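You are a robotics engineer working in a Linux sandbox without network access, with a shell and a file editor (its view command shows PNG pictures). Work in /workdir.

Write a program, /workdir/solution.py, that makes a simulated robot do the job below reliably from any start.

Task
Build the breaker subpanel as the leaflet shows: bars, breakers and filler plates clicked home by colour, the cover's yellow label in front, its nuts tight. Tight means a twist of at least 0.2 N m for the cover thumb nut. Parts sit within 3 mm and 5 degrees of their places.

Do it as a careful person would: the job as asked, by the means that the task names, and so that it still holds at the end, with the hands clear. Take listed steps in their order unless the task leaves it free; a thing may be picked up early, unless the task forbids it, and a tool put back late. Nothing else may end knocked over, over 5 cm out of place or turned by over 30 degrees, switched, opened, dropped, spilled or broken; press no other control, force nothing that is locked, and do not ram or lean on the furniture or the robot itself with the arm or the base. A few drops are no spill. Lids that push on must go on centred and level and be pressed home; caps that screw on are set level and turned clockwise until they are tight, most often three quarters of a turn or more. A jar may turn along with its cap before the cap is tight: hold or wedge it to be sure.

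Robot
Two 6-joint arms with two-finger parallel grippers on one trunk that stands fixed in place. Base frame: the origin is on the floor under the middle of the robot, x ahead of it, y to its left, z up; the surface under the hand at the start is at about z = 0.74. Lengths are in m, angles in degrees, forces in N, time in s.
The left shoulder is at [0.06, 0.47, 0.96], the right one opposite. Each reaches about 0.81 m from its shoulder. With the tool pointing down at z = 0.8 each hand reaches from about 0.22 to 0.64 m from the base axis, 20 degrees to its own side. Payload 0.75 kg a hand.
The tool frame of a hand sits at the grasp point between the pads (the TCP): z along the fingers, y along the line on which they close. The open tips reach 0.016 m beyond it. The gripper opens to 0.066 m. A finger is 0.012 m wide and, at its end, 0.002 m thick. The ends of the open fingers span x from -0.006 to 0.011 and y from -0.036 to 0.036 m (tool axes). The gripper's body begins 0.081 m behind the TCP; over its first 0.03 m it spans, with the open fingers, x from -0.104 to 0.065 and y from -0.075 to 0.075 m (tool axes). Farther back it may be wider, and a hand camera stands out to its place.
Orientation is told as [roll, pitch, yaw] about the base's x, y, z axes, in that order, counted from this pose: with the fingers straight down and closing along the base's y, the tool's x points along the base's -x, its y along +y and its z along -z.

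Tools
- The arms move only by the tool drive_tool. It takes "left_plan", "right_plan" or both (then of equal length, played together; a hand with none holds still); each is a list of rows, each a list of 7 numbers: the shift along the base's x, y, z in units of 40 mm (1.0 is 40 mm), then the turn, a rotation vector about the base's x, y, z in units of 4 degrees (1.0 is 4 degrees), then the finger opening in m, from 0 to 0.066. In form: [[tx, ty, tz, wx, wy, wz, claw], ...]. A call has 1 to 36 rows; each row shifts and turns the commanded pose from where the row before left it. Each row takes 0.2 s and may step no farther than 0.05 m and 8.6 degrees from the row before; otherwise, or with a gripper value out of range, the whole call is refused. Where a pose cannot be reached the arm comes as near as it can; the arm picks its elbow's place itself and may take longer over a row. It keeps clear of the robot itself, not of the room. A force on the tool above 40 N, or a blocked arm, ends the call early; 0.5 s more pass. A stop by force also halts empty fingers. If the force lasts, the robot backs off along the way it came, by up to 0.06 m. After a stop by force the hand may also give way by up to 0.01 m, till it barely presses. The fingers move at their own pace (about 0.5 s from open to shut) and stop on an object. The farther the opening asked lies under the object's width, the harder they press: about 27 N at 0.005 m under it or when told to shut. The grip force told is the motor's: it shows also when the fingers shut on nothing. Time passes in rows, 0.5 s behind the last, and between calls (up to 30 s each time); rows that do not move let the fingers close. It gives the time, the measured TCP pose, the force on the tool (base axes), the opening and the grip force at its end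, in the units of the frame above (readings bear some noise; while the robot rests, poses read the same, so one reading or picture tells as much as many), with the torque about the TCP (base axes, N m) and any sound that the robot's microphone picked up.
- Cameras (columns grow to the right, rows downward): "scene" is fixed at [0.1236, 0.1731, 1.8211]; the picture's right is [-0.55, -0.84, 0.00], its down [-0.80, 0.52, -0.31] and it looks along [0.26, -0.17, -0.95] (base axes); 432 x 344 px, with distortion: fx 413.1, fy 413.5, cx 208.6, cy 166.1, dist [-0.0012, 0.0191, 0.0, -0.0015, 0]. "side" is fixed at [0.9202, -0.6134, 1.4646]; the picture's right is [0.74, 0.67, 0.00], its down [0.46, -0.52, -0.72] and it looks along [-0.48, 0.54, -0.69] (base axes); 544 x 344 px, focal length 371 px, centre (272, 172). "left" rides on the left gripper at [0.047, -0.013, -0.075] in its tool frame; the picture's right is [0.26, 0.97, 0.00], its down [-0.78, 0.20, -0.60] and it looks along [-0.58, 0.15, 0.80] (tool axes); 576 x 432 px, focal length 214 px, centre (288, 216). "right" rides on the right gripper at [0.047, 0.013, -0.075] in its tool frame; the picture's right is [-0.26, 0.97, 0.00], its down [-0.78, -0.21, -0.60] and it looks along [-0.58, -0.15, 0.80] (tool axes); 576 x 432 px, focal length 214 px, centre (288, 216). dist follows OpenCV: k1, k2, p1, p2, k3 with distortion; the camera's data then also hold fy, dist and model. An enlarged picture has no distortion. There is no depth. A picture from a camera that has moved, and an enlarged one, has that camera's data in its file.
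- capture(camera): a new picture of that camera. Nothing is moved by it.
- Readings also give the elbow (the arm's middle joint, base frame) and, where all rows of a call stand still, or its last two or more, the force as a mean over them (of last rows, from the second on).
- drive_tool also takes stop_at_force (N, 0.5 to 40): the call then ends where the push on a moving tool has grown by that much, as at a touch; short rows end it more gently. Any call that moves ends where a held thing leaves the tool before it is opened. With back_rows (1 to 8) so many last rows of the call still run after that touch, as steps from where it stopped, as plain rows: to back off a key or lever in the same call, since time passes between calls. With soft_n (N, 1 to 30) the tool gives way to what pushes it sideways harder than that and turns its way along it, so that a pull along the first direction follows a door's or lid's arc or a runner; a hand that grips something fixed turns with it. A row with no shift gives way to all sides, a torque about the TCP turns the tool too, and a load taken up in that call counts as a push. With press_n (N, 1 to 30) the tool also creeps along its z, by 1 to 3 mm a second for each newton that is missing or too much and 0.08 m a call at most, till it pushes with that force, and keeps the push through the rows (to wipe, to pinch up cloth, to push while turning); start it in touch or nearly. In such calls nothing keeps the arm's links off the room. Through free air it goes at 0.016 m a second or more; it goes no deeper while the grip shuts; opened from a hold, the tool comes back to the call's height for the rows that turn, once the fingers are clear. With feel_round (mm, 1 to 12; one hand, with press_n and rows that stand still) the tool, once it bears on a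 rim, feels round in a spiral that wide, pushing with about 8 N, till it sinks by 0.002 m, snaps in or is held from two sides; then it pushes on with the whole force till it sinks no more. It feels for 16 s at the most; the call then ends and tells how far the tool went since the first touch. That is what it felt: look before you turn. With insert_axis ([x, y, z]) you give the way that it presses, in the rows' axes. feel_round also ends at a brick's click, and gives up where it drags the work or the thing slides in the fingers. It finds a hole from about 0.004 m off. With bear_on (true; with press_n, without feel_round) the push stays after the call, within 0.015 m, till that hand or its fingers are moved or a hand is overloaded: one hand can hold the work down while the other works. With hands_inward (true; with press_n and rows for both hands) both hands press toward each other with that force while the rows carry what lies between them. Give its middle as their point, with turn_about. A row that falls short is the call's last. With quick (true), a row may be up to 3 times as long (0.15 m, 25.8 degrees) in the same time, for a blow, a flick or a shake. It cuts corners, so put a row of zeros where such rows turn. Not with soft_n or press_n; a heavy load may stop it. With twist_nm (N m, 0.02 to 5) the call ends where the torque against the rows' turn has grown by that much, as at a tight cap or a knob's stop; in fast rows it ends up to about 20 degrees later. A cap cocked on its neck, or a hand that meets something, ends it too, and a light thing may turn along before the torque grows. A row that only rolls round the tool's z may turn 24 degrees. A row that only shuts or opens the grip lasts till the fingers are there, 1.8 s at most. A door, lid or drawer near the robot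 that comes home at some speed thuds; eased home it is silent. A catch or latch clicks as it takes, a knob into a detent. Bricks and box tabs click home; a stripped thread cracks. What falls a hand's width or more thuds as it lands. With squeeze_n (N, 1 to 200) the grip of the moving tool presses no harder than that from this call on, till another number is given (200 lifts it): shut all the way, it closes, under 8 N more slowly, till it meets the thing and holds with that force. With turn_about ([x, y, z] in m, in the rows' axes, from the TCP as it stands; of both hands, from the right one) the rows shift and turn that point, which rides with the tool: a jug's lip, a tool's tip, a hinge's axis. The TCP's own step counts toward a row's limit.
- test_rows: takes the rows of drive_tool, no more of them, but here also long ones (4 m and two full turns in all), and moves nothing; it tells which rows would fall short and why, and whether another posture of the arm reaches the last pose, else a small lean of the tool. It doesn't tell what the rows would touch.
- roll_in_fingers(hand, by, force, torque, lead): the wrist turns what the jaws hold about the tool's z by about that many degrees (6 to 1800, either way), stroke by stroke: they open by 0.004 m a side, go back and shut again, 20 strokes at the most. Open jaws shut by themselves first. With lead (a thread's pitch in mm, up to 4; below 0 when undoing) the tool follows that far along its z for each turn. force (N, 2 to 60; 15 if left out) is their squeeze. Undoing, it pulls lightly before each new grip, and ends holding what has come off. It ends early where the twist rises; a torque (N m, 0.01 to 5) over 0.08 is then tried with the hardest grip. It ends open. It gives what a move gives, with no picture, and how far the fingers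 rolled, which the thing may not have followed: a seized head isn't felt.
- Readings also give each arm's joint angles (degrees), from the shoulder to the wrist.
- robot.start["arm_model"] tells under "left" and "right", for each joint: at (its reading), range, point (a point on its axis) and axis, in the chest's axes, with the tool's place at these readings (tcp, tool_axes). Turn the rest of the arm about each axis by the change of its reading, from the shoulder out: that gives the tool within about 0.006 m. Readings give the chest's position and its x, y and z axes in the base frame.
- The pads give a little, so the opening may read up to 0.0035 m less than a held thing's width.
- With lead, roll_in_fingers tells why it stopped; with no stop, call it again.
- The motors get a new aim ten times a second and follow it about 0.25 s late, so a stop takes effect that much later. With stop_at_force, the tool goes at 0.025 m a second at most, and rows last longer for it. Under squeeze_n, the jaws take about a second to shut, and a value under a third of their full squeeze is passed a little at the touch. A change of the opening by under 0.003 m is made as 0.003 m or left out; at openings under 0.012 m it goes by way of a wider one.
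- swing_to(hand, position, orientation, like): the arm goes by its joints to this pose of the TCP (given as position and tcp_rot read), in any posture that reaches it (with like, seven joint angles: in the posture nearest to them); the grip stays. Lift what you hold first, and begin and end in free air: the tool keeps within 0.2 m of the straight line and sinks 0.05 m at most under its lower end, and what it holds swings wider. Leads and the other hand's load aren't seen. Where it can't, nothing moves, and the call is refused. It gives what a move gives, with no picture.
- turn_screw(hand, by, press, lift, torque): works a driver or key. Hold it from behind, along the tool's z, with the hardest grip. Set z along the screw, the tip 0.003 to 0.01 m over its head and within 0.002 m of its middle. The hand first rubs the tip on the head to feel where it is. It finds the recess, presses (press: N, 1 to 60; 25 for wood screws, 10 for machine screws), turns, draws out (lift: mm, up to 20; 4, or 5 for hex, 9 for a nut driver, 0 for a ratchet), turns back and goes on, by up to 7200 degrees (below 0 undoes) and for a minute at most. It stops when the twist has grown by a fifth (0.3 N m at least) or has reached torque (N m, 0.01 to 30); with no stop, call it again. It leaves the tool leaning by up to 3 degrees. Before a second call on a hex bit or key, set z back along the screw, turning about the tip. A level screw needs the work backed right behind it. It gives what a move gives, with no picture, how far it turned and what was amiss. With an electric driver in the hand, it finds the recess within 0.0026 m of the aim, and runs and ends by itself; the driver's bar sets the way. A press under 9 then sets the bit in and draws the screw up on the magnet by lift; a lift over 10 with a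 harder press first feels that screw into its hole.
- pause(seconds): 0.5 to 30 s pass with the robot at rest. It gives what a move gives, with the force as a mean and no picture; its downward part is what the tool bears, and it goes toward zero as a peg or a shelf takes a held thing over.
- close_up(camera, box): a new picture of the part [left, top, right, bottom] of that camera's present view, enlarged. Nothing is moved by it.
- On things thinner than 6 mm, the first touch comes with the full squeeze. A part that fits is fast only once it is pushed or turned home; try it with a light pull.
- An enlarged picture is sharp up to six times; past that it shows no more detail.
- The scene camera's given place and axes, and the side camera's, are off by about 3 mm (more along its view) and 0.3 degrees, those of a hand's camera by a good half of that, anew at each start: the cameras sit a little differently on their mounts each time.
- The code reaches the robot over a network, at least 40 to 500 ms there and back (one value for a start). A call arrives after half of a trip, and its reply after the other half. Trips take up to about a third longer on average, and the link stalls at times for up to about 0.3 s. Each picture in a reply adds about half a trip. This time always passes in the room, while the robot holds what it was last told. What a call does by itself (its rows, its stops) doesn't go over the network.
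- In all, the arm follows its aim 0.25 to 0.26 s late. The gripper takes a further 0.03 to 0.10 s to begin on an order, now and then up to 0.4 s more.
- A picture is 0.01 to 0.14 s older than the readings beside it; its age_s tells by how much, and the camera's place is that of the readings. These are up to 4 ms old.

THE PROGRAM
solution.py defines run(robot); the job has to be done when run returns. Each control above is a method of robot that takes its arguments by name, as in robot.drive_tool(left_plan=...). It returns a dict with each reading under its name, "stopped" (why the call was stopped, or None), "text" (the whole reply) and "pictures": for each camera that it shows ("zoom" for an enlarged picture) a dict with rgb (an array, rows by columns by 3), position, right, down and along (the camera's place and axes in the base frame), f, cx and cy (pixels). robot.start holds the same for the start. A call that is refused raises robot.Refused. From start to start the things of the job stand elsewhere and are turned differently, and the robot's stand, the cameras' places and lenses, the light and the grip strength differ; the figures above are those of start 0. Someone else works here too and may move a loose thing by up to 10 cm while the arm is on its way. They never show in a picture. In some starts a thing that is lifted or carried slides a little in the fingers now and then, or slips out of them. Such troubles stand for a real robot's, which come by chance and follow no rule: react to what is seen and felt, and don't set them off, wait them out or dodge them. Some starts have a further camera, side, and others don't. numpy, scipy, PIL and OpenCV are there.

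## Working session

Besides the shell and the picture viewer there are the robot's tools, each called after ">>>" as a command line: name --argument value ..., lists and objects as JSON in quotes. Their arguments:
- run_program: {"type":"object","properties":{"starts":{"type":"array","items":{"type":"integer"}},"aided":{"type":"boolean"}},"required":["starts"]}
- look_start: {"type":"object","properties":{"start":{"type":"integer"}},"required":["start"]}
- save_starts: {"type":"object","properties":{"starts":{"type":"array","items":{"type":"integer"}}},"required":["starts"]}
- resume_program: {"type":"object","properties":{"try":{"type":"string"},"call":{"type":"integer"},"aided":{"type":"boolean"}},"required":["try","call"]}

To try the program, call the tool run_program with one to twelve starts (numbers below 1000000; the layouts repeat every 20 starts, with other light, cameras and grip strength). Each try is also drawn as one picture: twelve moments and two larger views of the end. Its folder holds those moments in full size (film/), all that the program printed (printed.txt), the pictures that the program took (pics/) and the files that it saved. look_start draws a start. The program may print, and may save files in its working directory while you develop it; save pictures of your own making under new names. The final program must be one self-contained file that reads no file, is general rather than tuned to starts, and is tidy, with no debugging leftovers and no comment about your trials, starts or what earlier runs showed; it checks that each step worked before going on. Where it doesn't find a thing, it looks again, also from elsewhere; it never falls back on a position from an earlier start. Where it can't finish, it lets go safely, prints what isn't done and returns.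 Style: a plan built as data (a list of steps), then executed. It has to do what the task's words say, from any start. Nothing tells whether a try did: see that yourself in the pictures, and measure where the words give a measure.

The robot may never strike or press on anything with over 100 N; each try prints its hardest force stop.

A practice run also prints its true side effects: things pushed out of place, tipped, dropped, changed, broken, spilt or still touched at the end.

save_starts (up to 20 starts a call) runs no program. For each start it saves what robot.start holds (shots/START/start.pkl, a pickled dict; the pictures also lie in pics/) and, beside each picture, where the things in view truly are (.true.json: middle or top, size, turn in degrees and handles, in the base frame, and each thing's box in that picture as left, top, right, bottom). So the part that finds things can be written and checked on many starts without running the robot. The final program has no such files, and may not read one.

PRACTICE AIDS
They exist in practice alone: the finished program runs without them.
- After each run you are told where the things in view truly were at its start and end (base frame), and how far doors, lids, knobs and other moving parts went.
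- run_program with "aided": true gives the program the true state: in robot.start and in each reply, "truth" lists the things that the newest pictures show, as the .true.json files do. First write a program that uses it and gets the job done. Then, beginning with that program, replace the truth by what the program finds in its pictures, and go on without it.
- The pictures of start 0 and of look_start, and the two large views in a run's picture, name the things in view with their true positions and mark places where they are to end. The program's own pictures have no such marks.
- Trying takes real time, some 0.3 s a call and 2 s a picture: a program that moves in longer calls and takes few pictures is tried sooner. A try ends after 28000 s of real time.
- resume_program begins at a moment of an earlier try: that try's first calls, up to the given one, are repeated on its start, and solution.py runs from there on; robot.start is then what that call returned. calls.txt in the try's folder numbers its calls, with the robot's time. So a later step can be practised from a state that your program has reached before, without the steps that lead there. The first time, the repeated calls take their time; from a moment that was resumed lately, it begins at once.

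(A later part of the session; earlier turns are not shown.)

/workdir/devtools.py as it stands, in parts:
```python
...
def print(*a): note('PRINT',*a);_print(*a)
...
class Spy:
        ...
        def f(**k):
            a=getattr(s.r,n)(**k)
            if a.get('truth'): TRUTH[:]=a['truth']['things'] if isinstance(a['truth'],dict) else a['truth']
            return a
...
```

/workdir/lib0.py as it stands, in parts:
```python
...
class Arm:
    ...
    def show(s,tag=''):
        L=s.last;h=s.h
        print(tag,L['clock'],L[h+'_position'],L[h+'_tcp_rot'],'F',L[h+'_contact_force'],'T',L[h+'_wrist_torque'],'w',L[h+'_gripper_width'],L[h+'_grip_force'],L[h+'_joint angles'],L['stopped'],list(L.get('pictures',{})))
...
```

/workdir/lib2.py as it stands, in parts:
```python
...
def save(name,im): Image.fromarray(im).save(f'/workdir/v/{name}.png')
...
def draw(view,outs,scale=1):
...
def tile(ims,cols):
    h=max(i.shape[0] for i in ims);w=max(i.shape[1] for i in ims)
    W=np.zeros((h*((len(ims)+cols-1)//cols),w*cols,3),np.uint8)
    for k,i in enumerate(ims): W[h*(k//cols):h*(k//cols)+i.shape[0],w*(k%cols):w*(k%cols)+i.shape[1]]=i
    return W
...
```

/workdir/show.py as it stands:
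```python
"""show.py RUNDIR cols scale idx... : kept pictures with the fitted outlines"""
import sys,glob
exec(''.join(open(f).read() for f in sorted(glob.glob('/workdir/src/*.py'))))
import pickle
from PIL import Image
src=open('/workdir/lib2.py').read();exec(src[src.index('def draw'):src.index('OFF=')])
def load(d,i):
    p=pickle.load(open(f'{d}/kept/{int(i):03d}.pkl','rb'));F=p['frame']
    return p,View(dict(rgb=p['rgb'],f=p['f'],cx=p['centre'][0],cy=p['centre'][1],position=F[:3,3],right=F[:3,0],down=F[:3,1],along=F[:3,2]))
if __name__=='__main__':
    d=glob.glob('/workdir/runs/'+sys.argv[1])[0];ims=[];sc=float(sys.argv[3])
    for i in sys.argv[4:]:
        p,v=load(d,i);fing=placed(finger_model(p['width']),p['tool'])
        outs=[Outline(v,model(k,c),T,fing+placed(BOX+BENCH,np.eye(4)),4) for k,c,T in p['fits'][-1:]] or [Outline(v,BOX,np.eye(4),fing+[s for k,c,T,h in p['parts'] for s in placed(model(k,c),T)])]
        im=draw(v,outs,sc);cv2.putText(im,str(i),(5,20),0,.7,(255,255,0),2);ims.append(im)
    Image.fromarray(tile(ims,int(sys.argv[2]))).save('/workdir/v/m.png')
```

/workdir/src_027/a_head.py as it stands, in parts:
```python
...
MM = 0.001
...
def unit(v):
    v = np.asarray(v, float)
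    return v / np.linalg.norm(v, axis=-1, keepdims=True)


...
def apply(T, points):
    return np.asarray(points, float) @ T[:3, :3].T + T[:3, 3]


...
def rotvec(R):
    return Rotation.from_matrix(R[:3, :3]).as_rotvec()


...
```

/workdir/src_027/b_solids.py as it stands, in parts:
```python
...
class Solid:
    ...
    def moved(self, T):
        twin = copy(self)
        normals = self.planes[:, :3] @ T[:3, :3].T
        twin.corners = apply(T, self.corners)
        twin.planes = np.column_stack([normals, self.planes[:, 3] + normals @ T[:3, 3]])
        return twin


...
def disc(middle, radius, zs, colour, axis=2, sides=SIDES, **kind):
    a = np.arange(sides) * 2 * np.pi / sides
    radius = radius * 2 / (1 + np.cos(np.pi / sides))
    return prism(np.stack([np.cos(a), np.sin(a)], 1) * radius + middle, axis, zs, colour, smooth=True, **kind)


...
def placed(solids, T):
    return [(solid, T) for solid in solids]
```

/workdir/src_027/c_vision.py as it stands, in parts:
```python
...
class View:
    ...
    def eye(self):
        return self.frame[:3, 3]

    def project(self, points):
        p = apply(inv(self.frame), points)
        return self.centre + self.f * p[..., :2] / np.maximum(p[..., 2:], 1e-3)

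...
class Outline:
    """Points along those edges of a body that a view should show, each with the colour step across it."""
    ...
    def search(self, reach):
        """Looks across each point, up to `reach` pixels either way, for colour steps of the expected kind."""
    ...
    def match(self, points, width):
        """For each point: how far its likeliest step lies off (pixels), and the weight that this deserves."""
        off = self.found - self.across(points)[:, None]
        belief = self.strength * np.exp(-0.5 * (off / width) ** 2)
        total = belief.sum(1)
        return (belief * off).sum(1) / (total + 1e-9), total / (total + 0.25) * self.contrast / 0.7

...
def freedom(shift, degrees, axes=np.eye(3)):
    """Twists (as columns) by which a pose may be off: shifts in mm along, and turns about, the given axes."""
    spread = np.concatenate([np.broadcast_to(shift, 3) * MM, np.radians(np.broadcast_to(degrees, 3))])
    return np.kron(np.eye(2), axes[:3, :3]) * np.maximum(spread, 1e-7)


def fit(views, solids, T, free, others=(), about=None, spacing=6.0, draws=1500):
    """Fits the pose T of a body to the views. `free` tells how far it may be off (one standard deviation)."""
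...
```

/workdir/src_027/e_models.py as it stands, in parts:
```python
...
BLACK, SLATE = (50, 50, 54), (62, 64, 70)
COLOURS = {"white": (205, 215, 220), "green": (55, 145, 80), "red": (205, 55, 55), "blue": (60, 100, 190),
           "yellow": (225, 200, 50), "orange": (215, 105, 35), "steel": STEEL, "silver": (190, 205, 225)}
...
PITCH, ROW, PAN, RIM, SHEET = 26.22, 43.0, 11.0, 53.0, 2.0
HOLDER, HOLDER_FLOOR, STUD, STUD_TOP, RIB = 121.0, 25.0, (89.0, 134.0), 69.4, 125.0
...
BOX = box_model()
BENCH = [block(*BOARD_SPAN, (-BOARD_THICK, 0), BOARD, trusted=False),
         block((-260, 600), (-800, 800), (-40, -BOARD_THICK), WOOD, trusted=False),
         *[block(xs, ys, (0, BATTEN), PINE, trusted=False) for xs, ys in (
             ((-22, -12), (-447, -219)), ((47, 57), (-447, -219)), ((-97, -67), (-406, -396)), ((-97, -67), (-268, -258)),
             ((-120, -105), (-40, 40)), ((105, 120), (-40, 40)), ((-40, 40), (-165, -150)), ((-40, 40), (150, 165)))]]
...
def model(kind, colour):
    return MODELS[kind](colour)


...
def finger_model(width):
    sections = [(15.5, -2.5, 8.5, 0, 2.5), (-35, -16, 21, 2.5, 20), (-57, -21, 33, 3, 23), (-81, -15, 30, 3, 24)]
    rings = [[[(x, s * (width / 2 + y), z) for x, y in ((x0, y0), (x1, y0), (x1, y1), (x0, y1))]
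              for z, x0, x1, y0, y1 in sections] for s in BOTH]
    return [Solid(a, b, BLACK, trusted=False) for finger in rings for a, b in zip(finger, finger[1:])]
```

View /workdir/v/m.png

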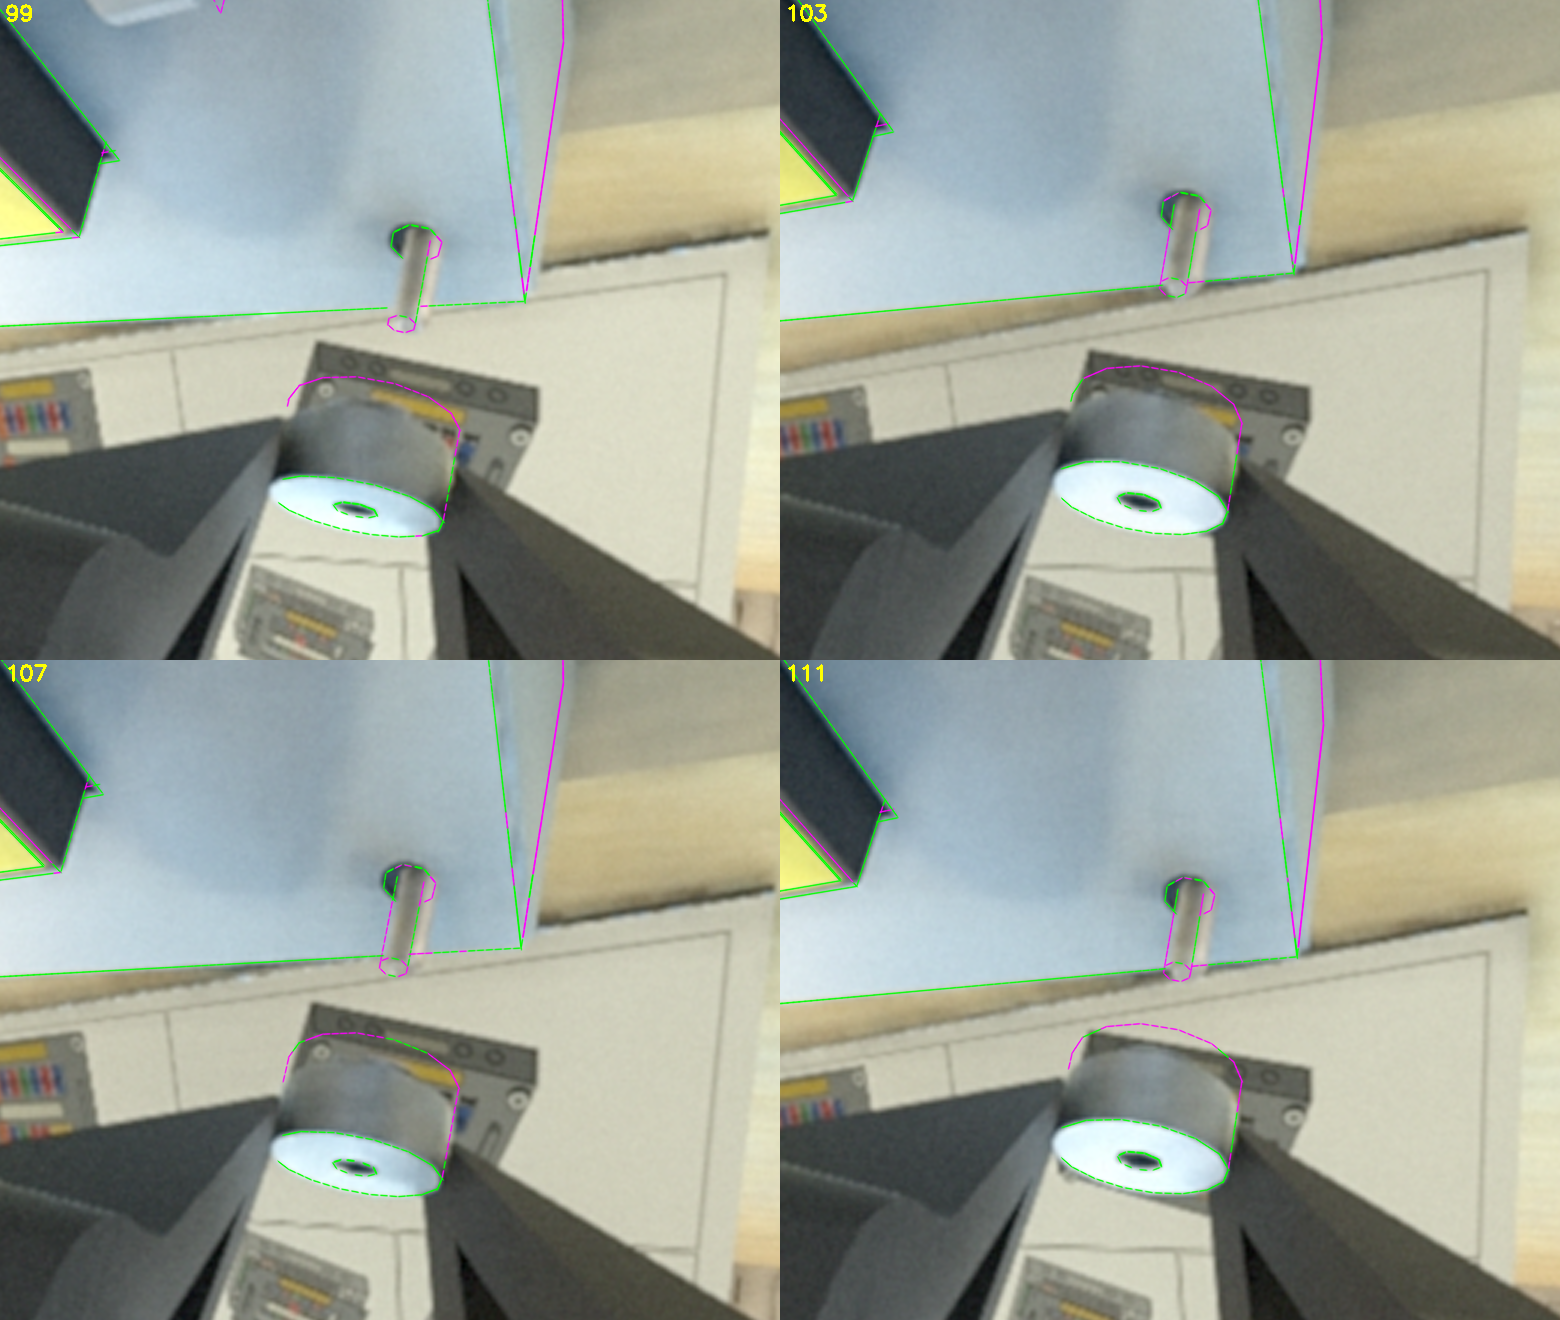

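```bash
cd /workdir; cat > t46.py <<'E'
exec(open('/workdir/show.py').read().split("if __name__")[0])
import re
np.set_printoptions(precision=1,suppress=True,linewidth=200,floatmode='fixed')
def hovers(pat,kind='nut'):
    for d in sorted(glob.glob('/workdir/runs/'+pat)):
        L=open(d+'/log.txt').read().split('\n');pic=None;cur=None
        for l in L:
            m=re.match(r'HOP (\w+) (\w+) .*\] \[(.*?)\]',l)
            if m: cur=(m[2],np.array(m[3].split(),float))
            m=re.search(r'\[pic (\d+)',l)
            if m: pic=int(m[1])
            m=re.match(r'lowered \[(.*?)\]',l)
            if m and cur and cur[0]==kind: yield d,pic,cur[1]*MM,np.array(m[1].split(),float)
if __name__=='__main__':
  for d,i,end,low in hovers(sys.argv[1]):
    p,v=load(d,i);fing=placed(finger_model(p['width']),p['tool'])
    k,c,T=p['fits'][-1]
    home=[s.moved(Tp) for kk,cc,Tp,h in p['parts'] if h and kk!='cover' for s in model(kk,cc)]
    cover=[s.moved(Tp) for kk,cc,Tp,h in p['parts'] if h and kk=='cover' for s in model(kk,cc)]
    rest=fing+placed(model(k,c),T)+placed(BENCH,np.eye(4));I=np.eye(4);top=end+Z*.01
    a=fit([v],BOX+home,I,freedom(1.5,.3),rest+placed(cover,I),top)
    b=fit([v],cover,I,freedom(1.5,.3),rest+placed(BOX+home,I),top)
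    stud=[disc(end[:2]/MM,2.5,(RIM+2,STUD_TOP),(200,190,170),sides=12)]
    s=fit([v],stud,I,freedom([1.2,1.2,0],0),rest+placed(cover,I),top,1.5)
    sh=lambda f:(apply(f.T,top)-top)/MM
    print(d[-3:],i,end[:2]/MM,'MISS' if low[2]>8.5 else '    ','fixed',sh(a),'%.2f %3d'%(a.share,a.count),np.sqrt(np.diag(a.covariance))[:3]/MM,'cover',sh(b),'%.2f %3d'%(b.share,b.count),'stud',sh(s)[:2],'%.2f %2d'%(s.share,s.count),np.sqrt(np.diag(s.covariance))[:2]/MM)
E
python3 t46.py '027*'
```

```text
201 77 [ -89.0 -134.0]      fixed [ 0.4  0.5 -0.1] 0.72  82 [0.9 0.7 0.8] cover [-0.0 -0.2 -0.1] 0.85  72 stud [-0.3  0.0] 0.48  8 [1.0 0.6]
201 82 [-89.0 134.0]      fixed [1.4 0.0 0.0] 0.74 177 [0.3 0.1 0.3] cover [-0.4 -0.7  0.5] 0.79  95 stud [-0.1  0.4] 0.53 11 [0.5 0.6]
201 87 [  89.0 -134.0]      fixed [-0.1 -0.0 -0.0] 0.69 190 [0.2 0.3 0.3] cover [-0.5 -1.7  0.2] 0.52  42 stud [ 0.2 -0.1] 0.40  7 [0.9 0.4]
201 95 [ 89.0 134.0]      fixed [ 0.1  0.3 -0.0] 0.65 210 [0.2 0.3 0.3] cover [-1.0  0.0  0.6] 0.54  37 stud [-0.2  0.5] 0.37  7 [0.9 0.4]
202 61 [ -89.0 -134.0]      fixed [ 0.7  0.3 -0.5] 0.80 112 [0.7 0.3 0.7] cover [-0.1  0.2 -0.1] 0.79  65 stud [0.0 0.0] 0.00  0 [1000.0 1000.0]
202 66 [-89.0 134.0]      fixed [ 0.4 -0.3 -0.2] 0.77 128 [0.5 0.2 0.4] cover [-0.2  0.2  0.2] 0.84 157 stud [0.3 0.0] 0.48  9 [0.8 0.3]
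202 71 [  89.0 -134.0]      fixed [ 0.1  0.5 -0.3] 0.77 217 [0.2 0.3 0.3] cover [-0.9 -0.1 -0.5] 0.58  48 stud [-0.3  0.0] 0.48 10 [0.6 0.3]
202 79 [ 89.0 134.0]      fixed [ 0.2 -0.2  0.0] 0.74 223 [0.2 0.2 0.3] cover [-1.1  0.5  0.5] 0.61  39 stud [ 0.4 -0.0] 0.40  8 [0.8 0.4]
206 64 [ -89.0 -134.0]      fixed [ 0.1  0.3 -0.3] 0.77  92 [0.8 0.6 0.8] cover [-0.1 -0.1  0.1] 0.88  69 stud [-0.4  0.2] 0.53  6 [1.0 0.7]
206 69 [-89.0 134.0]      fixed [ 0.2  0.2 -0.1] 0.78  51 [0.8 0.4 0.6] cover [-0.3  0.2  0.4] 0.78 119 stud [0.3 0.3] 0.51  9 [0.7 0.4]
206 74 [  89.0 -134.0]      fixed [ 0.1  0.7 -0.4] 0.80 233 [0.2 0.3 0.4] cover [-0.1 -0.1 -0.3] 0.74  77 stud [-0.0 -0.4] 0.43  5 [0.7 0.4]
206 82 [ 89.0 134.0]      fixed [ 0.1 -0.2 -0.5] 0.82 218 [0.1 0.2 0.4] cover [-0.8  0.2  0.3] 0.75  72 stud [ 0.1 -0.1] 0.50  9 [1.0 0.5]
207 65 [ -89.0 -134.0]      fixed [ 0.5  0.7 -0.4] 0.78  98 [0.8 0.6 0.8] cover [ 0.0 -0.2 -0.1] 0.88  65 stud [0.0 0.0] 0.00  0 [1000.0 1000.0]
207 70 [-89.0 134.0]      fixed [ 0.9  0.7 -0.0] 0.65  54 [0.7 0.4 0.7] cover [-0.0 -0.4  0.1] 0.85  92 stud [0.1 0.9] 0.49  9 [0.8 0.4]
207 75 [  89.0 -134.0]      fixed [-0.0 -0.1  0.1] 0.71 206 [0.2 0.2 0.3] cover [-1.2 -2.0  0.0] 0.57  51 stud [-0.0 -0.1] 0.45  9 [0.7 0.4]
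207 83 [ 89.0 134.0]      fixed [ 0.2  0.2 -0.1] 0.76 223 [0.1 0.2 0.3] cover [-1.4 -0.4  0.7] 0.77  63 stud [0.1 0.8] 0.42  7 [1.1 0.5]
208 66 [ -89.0 -134.0]      fixed [ 0.4  0.5 -0.3] 0.74  96 [0.8 0.6 0.8] cover [-0.0 -0.1 -0.1] 0.86  69 stud [-0.4 -0.1] 0.76  8 [1.0 0.7]
208 71 [-89.0 134.0]      fixed [ 0.8  0.4 -0.5] 0.69  65 [0.5 0.3 0.6] cover [-0.3 -0.4  0.4] 0.79  74 stud [-0.1  0.2] 0.47  9 [1.1 0.5]
208 76 [  89.0 -134.0]      fixed [ 1.1  1.2 -0.4] 0.75 226 [0.2 0.3 0.3] cover [ 0.0 -0.1 -0.5] 0.81 144 stud [-0.2 -0.4] 0.32  6 [0.7 0.5]
208 84 [ 89.0 134.0]      fixed [0.2 0.1 0.4] 0.64 144 [0.2 0.2 0.4] cover [ 0.2 -0.0  1.2] 0.76  57 stud [-0.4 -0.5] 0.44  4 [1.1 0.5]
209 73 [ -89.0 -134.0]      fixed [ 0.0  0.2 -0.4] 0.79 105 [0.8 0.6 0.8] cover [-0.3 -0.3  0.9] 0.83  60 stud [0.0 0.0] 0.00  0 [1000.0 1000.0]
209 78 [-89.0 134.0]      fixed [-0.8 -0.1  0.2] 0.74 240 [0.2 0.1 0.3] cover [0.2 0.4 0.4] 0.84 121 stud [-0.2  0.3] 0.55 10 [0.5 0.6]
209 83 [  89.0 -134.0]      fixed [ 0.4  1.0 -0.7] 0.80 239 [0.2 0.3 0.4] cover [-0.6 -0.4 -0.5] 0.79  84 stud [-0.1 -0.1] 0.46  5 [0.7 0.4]
209 92 [ 89.0 134.0]      fixed [-0.1  0.5  0.1] 0.66 223 [0.1 0.2 0.3] cover [ 0.6 -0.1  0.8] 0.55  40 stud [0.2 0.5] 0.30  6 [1.0 0.5]
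210 65 [ -89.0 -134.0]      fixed [ 0.1  0.2 -0.2] 0.66  83 [0.8 0.5 0.8] cover [-0.1 -0.0  0.1] 0.85  67 stud [-0.1  0.0] 0.46  8 [0.9 0.7]
210 70 [-89.0 134.0]      fixed [ 0.2 -0.0 -0.4] 0.63  74 [0.8 0.5 0.7] cover [-0.1 -0.2  0.3] 0.82  71 stud [ 0.6 -0.6] 0.52  9 [0.6 0.5]
210 75 [  89.0 -134.0]      fixed [ 0.3  0.8 -0.3] 0.78 230 [0.2 0.3 0.3] cover [-1.3 -0.3  0.1] 0.79  60 stud [0.0 0.5] 0.40  7 [0.7 0.4]
210 83 [ 89.0 134.0]      fixed [ 0.6 -0.2 -0.5] 0.76 207 [0.2 0.2 0.5] cover [-0.1 -0.3  0.1] 0.86 132 stud [-0.1 -0.4] 0.54  9 [1.0 0.4]
212 64 [ -89.0 -134.0]      fixed [ 0.3  0.5 -0.5] 0.80 116 [0.3 0.6 0.7] cover [-0.2 -0.4  0.6] 0.85  68 stud [-0.7  0.1] 0.78  7 [1.0 0.6]
212 69 [-89.0 134.0]      fixed [ 0.3  0.1 -0.2] 0.77  50 [0.8 0.5 0.7] cover [-0.2 -0.1  0.3] 0.78 144 stud [0.2 0.2] 0.53 10 [0.7 0.4]
212 74 [  89.0 -134.0]      fixed [ 0.4  0.9 -0.8] 0.78 192 [0.2 0.3 0.4] cover [-0.1  0.0 -0.4] 0.81  73 stud [-0.4  0.8] 0.47  8 [0.7 0.4]
212 82 [ 89.0 134.0]      fixed [ 0.1 -0.0 -0.1] 0.78 224 [0.1 0.2 0.3] cover [-0.6  0.3  0.7] 0.71  66 stud [-0.1  0.1] 0.48  9 [1.1 0.5]
214 74 [ -89.0 -134.0]      fixed [ 0.5  0.6 -0.2] 0.81 113 [0.8 0.6 0.8] cover [-0.1 -0.1  0.1] 0.91  71 stud [0.0 0.0] 0.00  0 [1000.0 1000.0]
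214 79 [-89.0 134.0]      fixed [ 0.9  0.1 -0.2] 0.74 201 [0.3 0.1 0.4] cover [-0.3 -0.4 -0.2] 0.85 109 stud [1.0 0.1] 0.53 10 [0.4 0.5]
214 84 [  89.0 -134.0]      fixed [ 1.3  1.7 -1.4] 0.79 169 [0.3 0.3 0.4] cover [ 0.2  0.5 -1.0] 0.73  79 stud [-0.2  0.6] 0.53  3 [1.1 0.6]
214 92 [ 89.0 134.0]      fixed [-0.1  0.6  0.4] 0.71 254 [0.1 0.2 0.3] cover [-1.7  0.2  0.8] 0.61  56 stud [0.1 0.2] 0.30  5 [0.8 0.4]
215 61 [ -89.0 -134.0]      fixed [-0.6 -0.0 -0.3] 0.68  83 [0.9 0.7 0.8] cover [-0.1 -0.1  0.6] 0.84  68 stud [-0.1  0.1] 0.54  8 [0.6 0.5]
215 66 [-89.0 134.0]      fixed [ 0.0 -0.2 -0.2] 0.78  47 [0.8 0.4 0.7] cover [-0.2  0.2  0.2] 0.88 114 stud [ 0.3 -1.0] 0.61  6 [0.7 0.4]
215 71 [  89.0 -134.0] MISS fixed [ 0.0 -0.2  0.1] 0.66 182 [0.2 0.2 0.3] cover [-0.4 -0.2  0.6] 0.55  46 stud [ 0.0 -0.1] 0.41  8 [1.1 0.5]
215 75 [  89.0 -134.0] MISS fixed [-0.0 -0.1  0.1] 0.63 166 [0.2 0.2 0.3] cover [-0.3 -0.1  0.2] 0.55  43 stud [-0.2 -0.1] 0.43  8 [1.0 0.5]
215 79 [  89.0 -134.0] MISS fixed [ 0.1  0.1 -0.4] 0.62 194 [0.3 0.3 0.2] cover [ 0.0 -0.4  0.4] 0.80 205 stud [ 0.7 -0.6] 0.58 11 [0.7 0.9]
215 83 [  89.0 -134.0] MISS fixed [-0.0 -0.2  0.1] 0.68 187 [0.2 0.3 0.3] cover [-0.3 -0.2  0.5] 0.56  47 stud [-0.1 -0.2] 0.39  7 [1.0 0.5]
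215 87 [  89.0 -134.0]      fixed [-0.4 -0.4  0.2] 0.65 154 [0.3 0.3 0.3] cover [ 0.1 -0.0  0.3] 0.55  42 stud [-0.1 -0.1] 0.42  8 [1.0 0.5]
215 92 [ 89.0 134.0]      fixed [ 0.1 -0.3 -0.3] 0.77 128 [0.3 0.3 0.5] cover [ 0.7  0.3 -1.0] 0.74  49 stud [-0.1 -0.4] 0.49  9 [1.1 0.3]
219 78 [ -89.0 -134.0]      fixed [ 1.2  0.6 -0.3] 0.67  39 [0.6 0.5 0.8] cover [-0.1 -0.1  0.2] 0.92  87 stud [-0.2  0.2] 0.47  4 [1.1 0.5]
219 86 [-89.0 134.0]      fixed [-0.1  0.4 -0.2] 0.80  54 [1.0 0.2 0.7] cover [-0.4 -0.2  1.1] 0.76  70 stud [0.0 0.0] 0.00  0 [1000.0 1000.0]
219 91 [  89.0 -134.0]      fixed [ 0.1 -0.1  0.1] 0.72 201 [0.2 0.2 0.3] cover [-0.9 -1.9  0.2] 0.68  57 stud [0.2 0.3] 0.41  8 [0.7 0.4]
219 99 [ 89.0 134.0] MISS fixed [-0.0  0.5  0.1] 0.65 188 [0.2 0.3 0.3] cover [-0.8 -0.0  0.4] 0.69  43 stud [ 0.7 -0.4] 0.34  6 [0.8 0.4]
219 103 [ 89.0 134.0] MISS fixed [0.0 0.3 0.1] 0.67 180 [0.2 0.3 0.3] cover [-0.9  0.1  0.5] 0.75  42 stud [0.1 0.9] 0.32  6 [0.8 0.4]
219 107 [ 89.0 134.0] MISS fixed [-0.0  0.3  0.1] 0.65 165 [0.3 0.4 0.3] cover [-1.0  0.1  0.6] 0.71  39 stud [ 0.4 -0.3] 0.33  6 [0.8 0.4]
219 111 [ 89.0 134.0] MISS fixed [-0.0  0.5  0.2] 0.70 190 [0.2 0.3 0.3] cover [-0.8 -0.0  0.5] 0.73  42 stud [0.4 0.9] 0.28  6 [1.0 0.5]
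219 115 [ 89.0 134.0] MISS fixed [-0.1  0.6  0.4] 0.70 208 [0.2 0.3 0.3] cover [-0.8 -0.1  0.5] 0.73  42 stud [ 0.2 -0.0] 0.32  6 [0.7 0.4]
219 119 [ 89.0 134.0]      fixed [-0.7  1.8  0.4] 0.63 266 [0.1 0.2 0.2] cover [-1.9  0.5  0.8] 0.87 171 stud [0.6 0.8] 0.46 10 [0.5 0.4]
```

```bash
cd /workdir; cat > st5.py <<'E'
import glob,re,sys,collections,numpy as np
np.set_printoptions(precision=1,suppress=True,linewidth=200,floatmode='fixed')
V=lambda s:np.array(s.split(),float)
G=collections.defaultdict(list)
for d in sorted(sum((glob.glob('runs/'+p) for p in sys.argv[1:]),[])):
    for l in open(d+'/log.txt'):
        m=re.match(r'HOP (\w+) (\w+) (\w) cost (\S+) (\w+) w (\S+) lean (\d+) (\d+) \[(.*?)\] \[(.*?)\]',l)
        if m: cur=(m[2],tuple(V(m[10])[:2]),m[5]);lean=m[8]
        m=re.match(r'RESULT (\w+) (\w+) \[(.*?)\] \[(.*?)\]',l)
        if m and m[2]!='cover': G[cur].append((np.append(V(m[3]),V(m[4])),d[-3:],lean))
for k in sorted(G):
    a=np.array([x[0] for x in G[k]])
    if len(a)>2: print(k[0],np.array(k[1]),k[2],len(a),np.median(a,0),a.std(0))
    if k[0]=='nut' and k[1][0]>0: print('      ',*['%s:%s%s'%(x[1],x[2],x[0][:2]) for x in G[k] if x[1][0]=='2'])
E
python3 st5.py '027*' '026*'; cat > t47.py <<'E'
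exec(open('/workdir/show.py').read().split("if __name__")[0])
ims=[]
for a in sys.argv[1:]:
    r,i=a.split(':');d=glob.glob('/workdir/runs/*'+r)[-1]
    p,v=load(d,i);fing=placed(finger_model(p['width']),p['tool'])
    k,c,T=p['fits'][-1]
    for outs in ([],[Outline(v,model(k,c),T,fing,4)]):
        im=draw(v,outs,4);cx,cy=(v.project(T[:3,3]+Z*.005)*4).astype(int)
        x0=np.clip(cx-190,0,im.shape[1]-380);y0=np.clip(cy-190,0,im.shape[0]-380)
        im=np.ascontiguousarray(im[y0:y0+380,x0:x0+380]);cv2.putText(im,a,(5,20),0,.7,(255,255,0),2);ims.append(im)
Image.fromarray(tile(ims,4)).save('/workdir/v/m.png')
E
python3 t47.py 219:98 219:120 219:121 215:71 215:79 215:88 215:89 202:72
```

```text
bar [   0.0 -121.0] right 18 [-0.5  0.0  0.0 -0.1  0.6 -0.2] [0.5 0.2 0.5 0.6 0.4 0.2]
bar [  0.0 121.0] left 19 [ 0.3 -0.2 -1.4 -0.1 -0.1  0.4] [0.6 0.5 0.8 1.5 0.5 0.3]
breaker [-43.0 -52.4] left 8 [-0.1  0.2  0.2  0.1  0.1  0.1] [0.2 0.3 0.4 0.3 0.2 0.4]
breaker [-43.0 -52.4] right 12 [-0.2  0.2  0.5  0.2 -0.1 -0.5] [0.4 0.3 0.5 0.4 0.3 0.4]
breaker [-43.0 -26.2] left 12 [-0.1  0.2  0.2  0.2 -0.2  0.2] [0.3 0.5 0.3 0.5 0.3 0.5]
breaker [-43.0 -26.2] right 9 [ 0.1 -0.6  0.5 -0.4 -0.2  0.5] [0.3 0.6 0.5 0.5 0.3 0.5]
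breaker [-43.0   0.0] left 16 [-0.2  0.2  0.2  0.4  0.1  0.2] [0.2 0.3 0.5 0.3 0.3 0.3]
breaker [-43.0   0.0] right 4 [ 0.2  0.0 -0.2 -0.6 -0.2  0.1] [0.3 0.4 0.5 0.3 0.4 0.2]
breaker [-43.0  26.2] left 22 [-0.1  0.2  0.3  0.2 -0.1  0.0] [0.2 0.5 0.4 0.5 0.2 0.3]
breaker [-43.0  52.4] left 23 [ 0.1  0.3  0.3  0.2 -0.2  0.1] [0.2 0.4 0.4 0.4 0.3 0.4]
breaker [-43.0  78.7] left 23 [ 0.3  0.0  0.2 -0.1 -0.3  0.2] [0.5 0.4 0.5 0.4 0.5 0.3]
breaker [ 43.0 -52.4] left 8 [-0.1  0.2  0.2  0.2  0.1  0.4] [0.3 0.2 0.3 0.2 0.3 0.4]
breaker [ 43.0 -52.4] right 15 [ 0.0  0.2  0.5  0.3 -0.1 -0.3] [0.5 0.7 0.3 0.6 0.3 0.3]
breaker [ 43.0 -26.2] left 11 [-0.1  0.2  0.3  0.2  0.1  0.4] [0.2 0.3 0.3 0.3 0.2 0.3]
breaker [ 43.0 -26.2] right 12 [ 0.0 -0.2  0.3 -0.2 -0.1 -0.6] [0.3 0.7 0.3 0.6 0.2 0.6]
breaker [43.0  0.0] left 13 [-0.1  0.2  0.3  0.1  0.1  0.1] [0.2 0.3 0.4 0.3 0.2 0.5]
breaker [43.0  0.0] right 10 [ 0.0  0.0  0.4  0.1 -0.1 -0.5] [0.5 0.6 0.4 0.4 0.3 0.4]
breaker [43.0 26.2] left 22 [-0.1  0.1  0.2 -0.1  0.2  0.5] [0.7 0.3 0.5 0.4 0.4 0.6]
filler [-43.0 -78.7] right 15 [-0.5  0.0 -0.8 -0.5  0.3 -0.1] [0.3 0.5 0.8 1.2 0.6 0.5]
filler [ 43.0 -78.7] left 3 [ 0.4  0.0 -1.1 -0.3  0.1  0.4] [0.0 0.3 0.1 0.3 0.2 0.1]
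filler [ 43.0 -78.7] right 12 [-0.7 -0.5 -0.6  0.2  0.5 -0.3] [0.5 0.7 0.7 1.1 0.7 0.6]
main [43.0 65.5] left 23 [ 0.2  0.2  0.1 -0.2 -0.1  0.2] [0.4 0.4 0.4 0.4 0.3 0.3]
nut [ -89.0 -134.0] right 16 [ 1.1  0.7  5.2 -0.3  0.6  0.0] [0.6 0.7 0.2 0.2 0.2 0.0]
nut [-89.0 134.0] left 10 [ 0.9  0.1  5.5 -0.1  0.3  0.0] [0.2 0.4 0.5 0.2 0.3 0.0]
nut [-89.0 134.0] right 6 [ 0.1  0.8  5.8 -0.1  0.2  0.0] [1.0 0.3 0.3 0.2 0.2 0.0]
nut [  89.0 -134.0] right 15 [ 0.6  0.1  5.6 -0.2  0.2  0.0] [0.4 0.7 0.4 0.2 0.3 0.0]
       201:45[ 0.9 -0.5] 202:40[0.7 0.0] 206:20[0.1 0.4] 207:40[ 0.6 -0.7] 208:40[1.2 0.5] 209:20[0.5 0.8] 210:30[0.5 0.2] 212:20[0.1 0.5] 214:20[0.5 2.1] 215:50[ 1.4 -0.0] 219:45[ 1.1 -0.4]
nut [ 89.0 134.0] left 13 [0.7 0.0 5.6 0.0 0.2 0.0] [0.4 0.4 0.4 0.2 0.3 0.0]
       201:40[1.6 0.5] 202:30[ 0.5 -0.2] 206:20[0.2 0.1] 207:20[1.2 0.7] 208:10[ 0.7 -0.5] 209:35[0.3 0.4] 210:10[ 0.1 -0.8] 212:20[0.7 0.0] 214:30[0.8 0.5] 215:20[ 1.0 -0.6] 219:50[ 0.3 -0.1]
```

View /workdir/v/m.png

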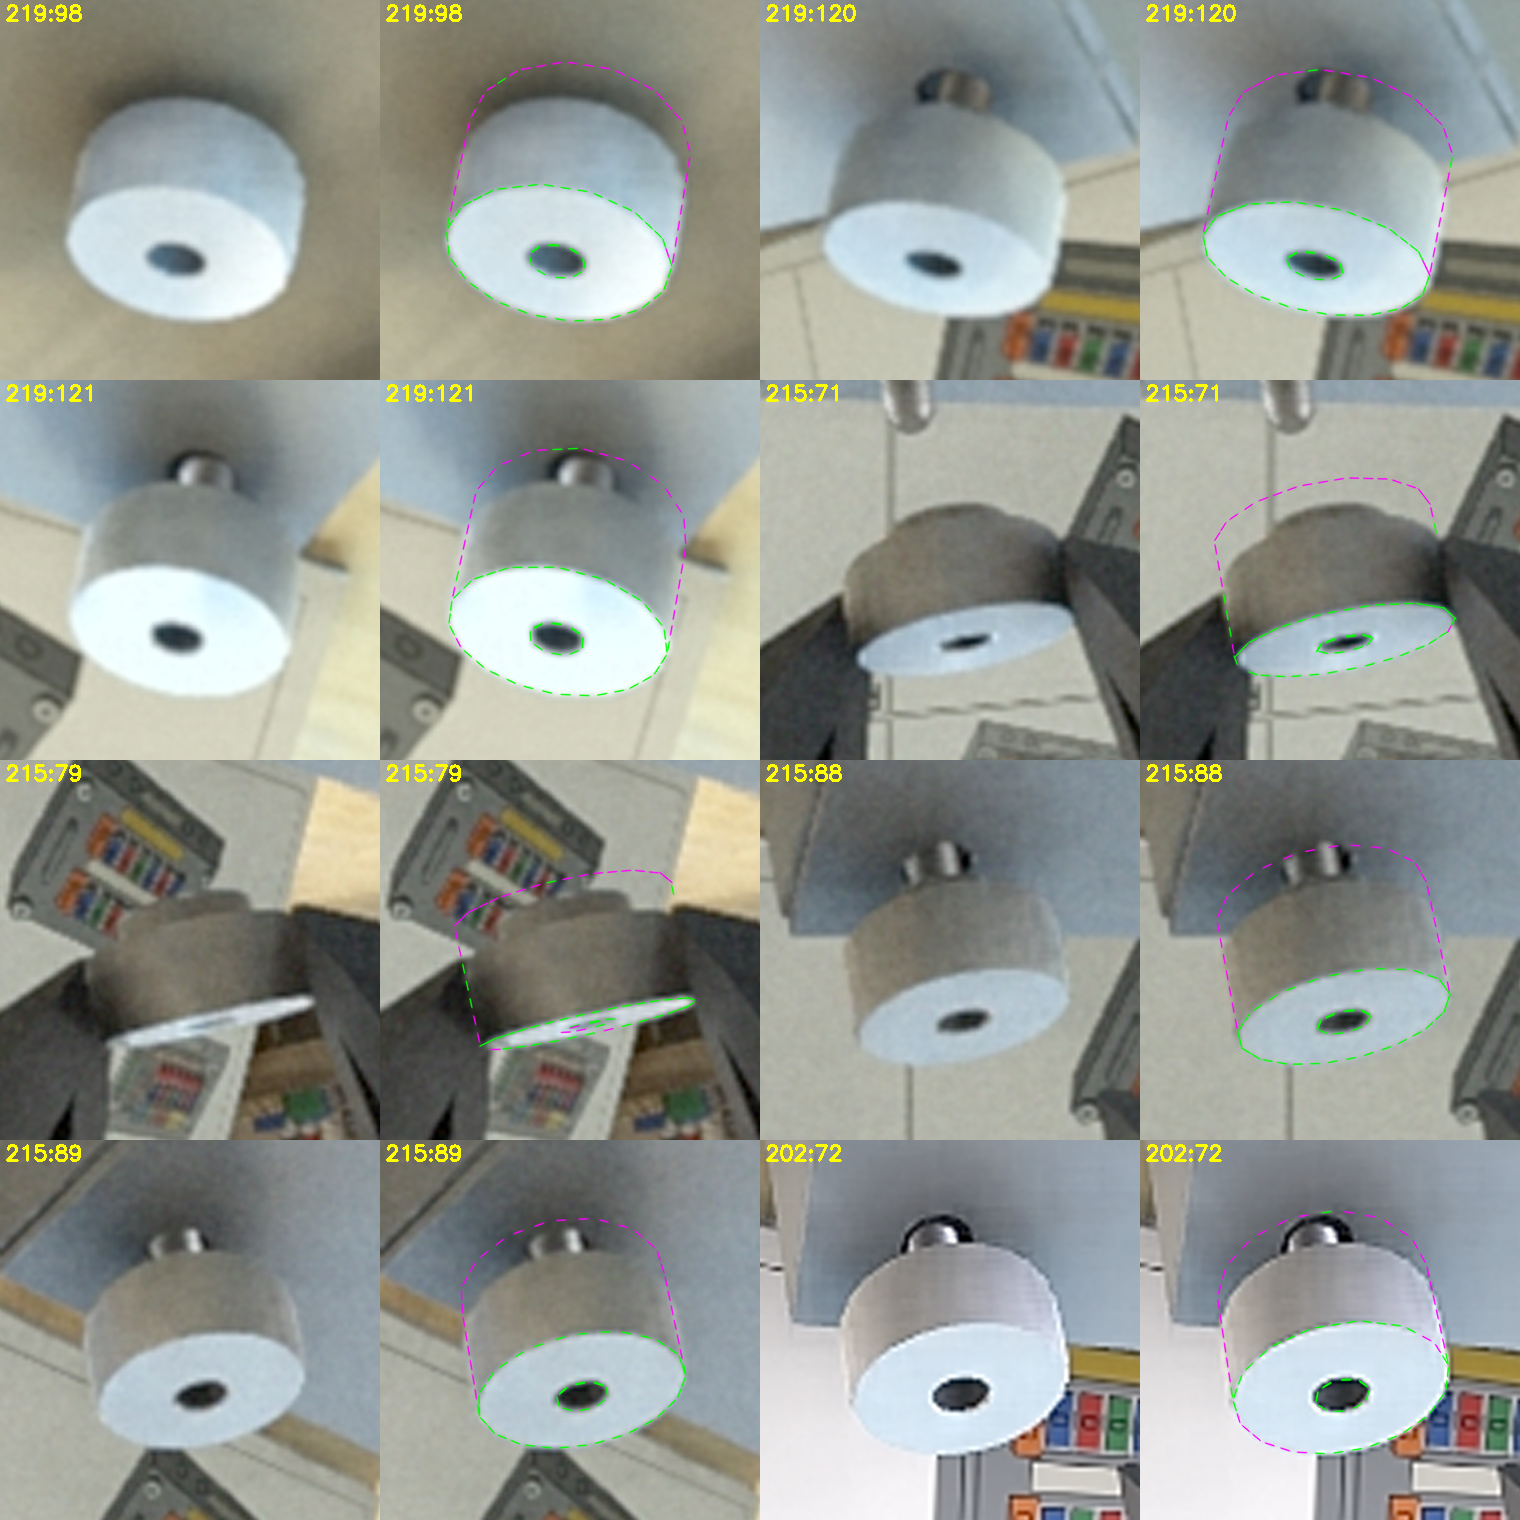

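```bash
cd /workdir; python3 - <<'E'
import json,glob
t=json.load(open(sorted(glob.glob('/workdir/shots/0/pics/*scene.true.json'))[0]))
for x in (t['things'] if isinstance(t,dict) else t):
    if 'nut' in x['name']: print(x)
E
cat > t48.py <<'E'
exec(open('/workdir/t46.py').read().split("if __name__")[0])
def nutpics(pat):
    for d in sorted(glob.glob('/workdir/runs/'+pat)):
        L=[l for l in open(d+'/log.txt').read().split('\n') if not l.startswith(('   look','      short'))];pic=None
        for j,l in enumerate(L):
            m=re.match(r'HOP (\w+) (\w+) .*lean (\d+) (\d+) .*\] \[(.*?)\]',l)
            if m: end=np.array(m[5].split(),float)*MM;lean=int(m[4])
            m=re.search(r'\[pic (\d+)',l)
            if m: pic=int(m[1])
            if l.startswith('sight silver nut'):
                k={'RESULT':'stud','land':'board'}.get(L[j+1].split()[0])
                if k: yield k,d,pic,end,lean
            if l.startswith('in hand') and 'nut' in [x for x in L[:j] if x.startswith('HOP')][-1] and end[2]>.05 and L[j+1].startswith('land'): yield 'hand',d,pic,end,lean
P=[(k,*load(d,i),end,lean,d[-3:]) for k,d,i,end,lean in nutpics('027*')]
def nut(R,h0,hub,hole,col=COLOURS['silver']):
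    return [disc((0,0),R,(h0,14),col),disc((0,0),hub,(0,h0),col),disc((0,0),hole,(14,14.1),BLACK,sides=8)]
def run(a,verbose=False):
    out=dict(stud=[],board=[],hand=[])
    for k,p,v,end,lean,name in P:
        _,_,T=p['fits'][-1];fing=placed(finger_model(p['width']),p['tool'])
        scen=placed(BOX+BENCH,np.eye(4))+fing+[s for kk,cc,Tp,h in p['parts'] if np.linalg.norm(Tp[:3,3]-T[:3,3])>.01 for s in placed(model(kk,cc),Tp)]
        f=fit([v],nut(*a),T,freedom(3,[.5,.5,0] if k!='hand' else [2,2,0]),scen,T[:3,3]+Z*.01,2,300)
        radial=unit((p['tool'][:3,2])*[1,1,0]) if lean>5 else X
        ref={'stud':end,'board':T[:3,3]*[1,1,0],'hand':T[:3,3]}[k];d=(f.T[:3,3]-ref)/MM
        out[k].append([d@radial,d@np.cross(Z,radial),d[2],f.share*10,lean,*np.degrees(rotvec(f.T))[:2]])
    print(a)
    for k,r in out.items():
        r=np.array(r);print('  ',k,len(r),'lean<35',r[r[:,4]<35].mean(0)[:4],r[r[:,4]<35].std(0)[:3],'lean>=35',r[r[:,4]>=35].mean(0)[:4],r[r[:,4]>=35].std(0)[:3])
if __name__=='__main__':
    for a in eval(sys.argv[1]): run(a)
E
python3 t48.py "[(12.8,4,7,3.2),(12.8,3.5,7,3.0),(12.5,4,7,3.0)]" > o1.txt & python3 t48.py "[(13,4,7,3.0),(12.5,3.5,7,3.0),(12.5,4.5,7,3.0)]"; wait; cat o1.txt
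```

```text
{'name': 'cover thumb nut', 'centre': [0.317, -0.155, 0.759], 'size': [0.026, 0.026, 0.014], 'yaw': -90.0, 'tilt': 0, 'foot_top_z': [0.752, 0.766], 'box': [267, 164, 277, 174]}
{'name': 'cover thumb nut', 'centre': [0.317, -0.213, 0.759], 'size': [0.026, 0.026, 0.014], 'yaw': -90.0, 'tilt': 0, 'foot_top_z': [0.752, 0.766], 'box': [285, 153, 295, 163]}Traceback (most recent call last):
  File "/workdir/t48.py", line 1, in <module>
    exec(open('/workdir/t46.py').read().split("if __name__")[0])
    ~~~~^^^^^^^^^^^^^^^^^^^^^^^^^^^^^^^^^^^^^^^^^^^^^^^^^^^^^^^^
  File "<string>", line 1
    exec(open('/workdir/show.py').read().split("
                                               ^
SyntaxError: unterminated string literal (detected at line 1)
Traceback (most recent call last):
  File "/workdir/t48.py", line 1, in <module>
    exec(open('/workdir/t46.py').read().split("if __name__")[0])
    ~~~~^^^^^^^^^^^^^^^^^^^^^^^^^^^^^^^^^^^^^^^^^^^^^^^^^^^^^^^^
  File "<string>", line 1
    exec(open('/workdir/show.py').read().split("
                                               ^
SyntaxError: unterminated string literal (detected at line 1)
```

```bash
cd /workdir; sed -i '1s/.*/exec(open("\/workdir\/t46.py").read().rsplit("if __name__",1)[0])/' t48.py; python3 t48.py "[(12.8,4,7,3.2),(12.8,3.5,7,3.0),(12.5,4,7,3.0)]" > o1.txt & python3 t48.py "[(13,4,7,3.0),(12.5,3.5,7,3.0),(12.5,4.5,7,3.0)]"; wait; cat o1.txt
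```

```text
Traceback (most recent call last):
  File "/workdir/t48.py", line 14, in <module>
    P=[(k,*load(d,i),end,lean,d[-3:]) for k,d,i,end,lean in nutpics('027*')]
                                                            ~~~~~~~^^^^^^^^
  File "/workdir/t48.py", line 11, in nutpics
    k={'RESULT':'stud','land':'board'}.get(L[j+1].split()[0])
                                           ~~~~~~~~~~~~~~^^^
IndexError: list index out of range
Traceback (most recent call last):
  File "/workdir/t48.py", line 14, in <module>
    P=[(k,*load(d,i),end,lean,d[-3:]) for k,d,i,end,lean in nutpics('027*')]
                                                            ~~~~~~~^^^^^^^^
  File "/workdir/t48.py", line 11, in nutpics
    k={'RESULT':'stud','land':'board'}.get(L[j+1].split()[0])
                                           ~~~~~~~~~~~~~~^^^
IndexError: list index out of range
```

```bash
cd /workdir; sed -i "s/L\[j+1\].split()\[0\]/L[j+1].split(' ')[0]/" t48.py; python3 t48.py "[(12.8,4,7,3.2),(12.8,3.5,7,3.0),(12.5,4,7,3.0)]" > o1.txt & python3 t48.py "[(13,4,7,3.0),(12.5,3.5,7,3.0),(12.5,4.5,7,3.0)]"; wait; cat o1.txt
```

```text
(13, 4, 7, 3.0)
   stud 44 lean<35 [1.7 0.4 4.1 7.2] [0.6 0.7 0.7] lean>=35 [ 1.8 -0.3  5.2  6.9] [0.8 0.8 0.6]
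   board 64 lean<35 [ 1.4  0.0 -2.9  9.2] [0.4 0.3 0.7] lean>=35 [ 1.8 -0.1 -1.9  8.9] [0.6 0.3 1.0]
   hand 53 lean<35 [ 1.1  0.0 -1.1  7.0] [0.4 0.3 0.5] lean>=35 [ 1.0 -0.0 -0.4  7.4] [0.5 0.2 0.2]
(12.5, 3.5, 7, 3.0)
   stud 44 lean<35 [-0.2  0.3  6.8  7.3] [0.7 0.6 0.5] lean>=35 [-0.4 -0.3  6.6  6.8] [0.9 0.6 0.7]
   board 64 lean<35 [-0.5 -0.0  0.2  9.2] [0.3 0.1 0.6] lean>=35 [-0.3 -0.1 -0.5  8.5] [0.5 0.1 1.0]
   hand 53 lean<35 [-0.4 -0.1  0.6  7.3] [0.5 0.1 0.5] lean>=35 [-0.5 -0.1  0.2  7.3] [0.6 0.1 0.2]
(12.5, 4.5, 7, 3.0)
   stud 44 lean<35 [-0.2  0.3  6.8  7.4] [0.7 0.6 0.5] lean>=35 [-0.8 -0.3  6.8  7.0] [0.8 0.5 0.7]
   board 64 lean<35 [-0.9 -0.0  0.6  9.3] [0.4 0.2 0.6] lean>=35 [-1.7 -0.1  0.2  9.0] [0.5 0.2 1.0]
   hand 53 lean<35 [-0.9 -0.1  0.9  7.3] [0.5 0.2 0.4] lean>=35 [-1.0 -0.1  0.3  7.4] [0.6 0.2 0.3]
(12.8, 4, 7, 3.2)
   stud 44 lean<35 [1.1 0.4 5.0 7.4] [0.6 0.7 0.6] lean>=35 [ 1.0 -0.3  5.8  7.0] [0.7 0.7 0.6]
   board 64 lean<35 [ 0.6 -0.0 -1.6  9.4] [0.3 0.1 0.7] lean>=35 [ 0.7 -0.1 -1.2  9.0] [0.5 0.1 1.0]
   hand 53 lean<35 [ 0.6  0.0 -0.5  7.4] [0.4 0.2 0.4] lean>=35 [ 0.3 -0.0 -0.1  7.5] [0.5 0.1 0.2]
(12.8, 3.5, 7, 3.0)
   stud 44 lean<35 [0.9 0.4 5.2 7.2] [0.6 0.6 0.6] lean>=35 [ 1.1 -0.3  5.7  6.8] [0.8 0.7 0.6]
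   board 64 lean<35 [ 0.8 -0.0 -1.8  9.2] [0.4 0.2 0.6] lean>=35 [ 1.4 -0.1 -1.6  8.7] [0.6 0.2 1.0]
   hand 53 lean<35 [ 0.8 -0.0 -0.6  7.1] [0.5 0.2 0.4] lean>=35 [ 0.5 -0.0 -0.2  7.4] [0.6 0.1 0.2]
(12.5, 4, 7, 3.0)
   stud 44 lean<35 [-0.2  0.3  6.7  7.3] [0.7 0.6 0.5] lean>=35 [-0.6 -0.3  6.6  6.9] [0.8 0.6 0.7]
   board 64 lean<35 [-0.7 -0.0  0.4  9.3] [0.3 0.2 0.6] lean>=35 [-1.0 -0.1 -0.2  8.9] [0.5 0.1 1.0]
   hand 53 lean<35 [-0.7 -0.1  0.8  7.3] [0.5 0.1 0.5] lean>=35 [-0.7 -0.1  0.2  7.3] [0.6 0.1 0.2]
```

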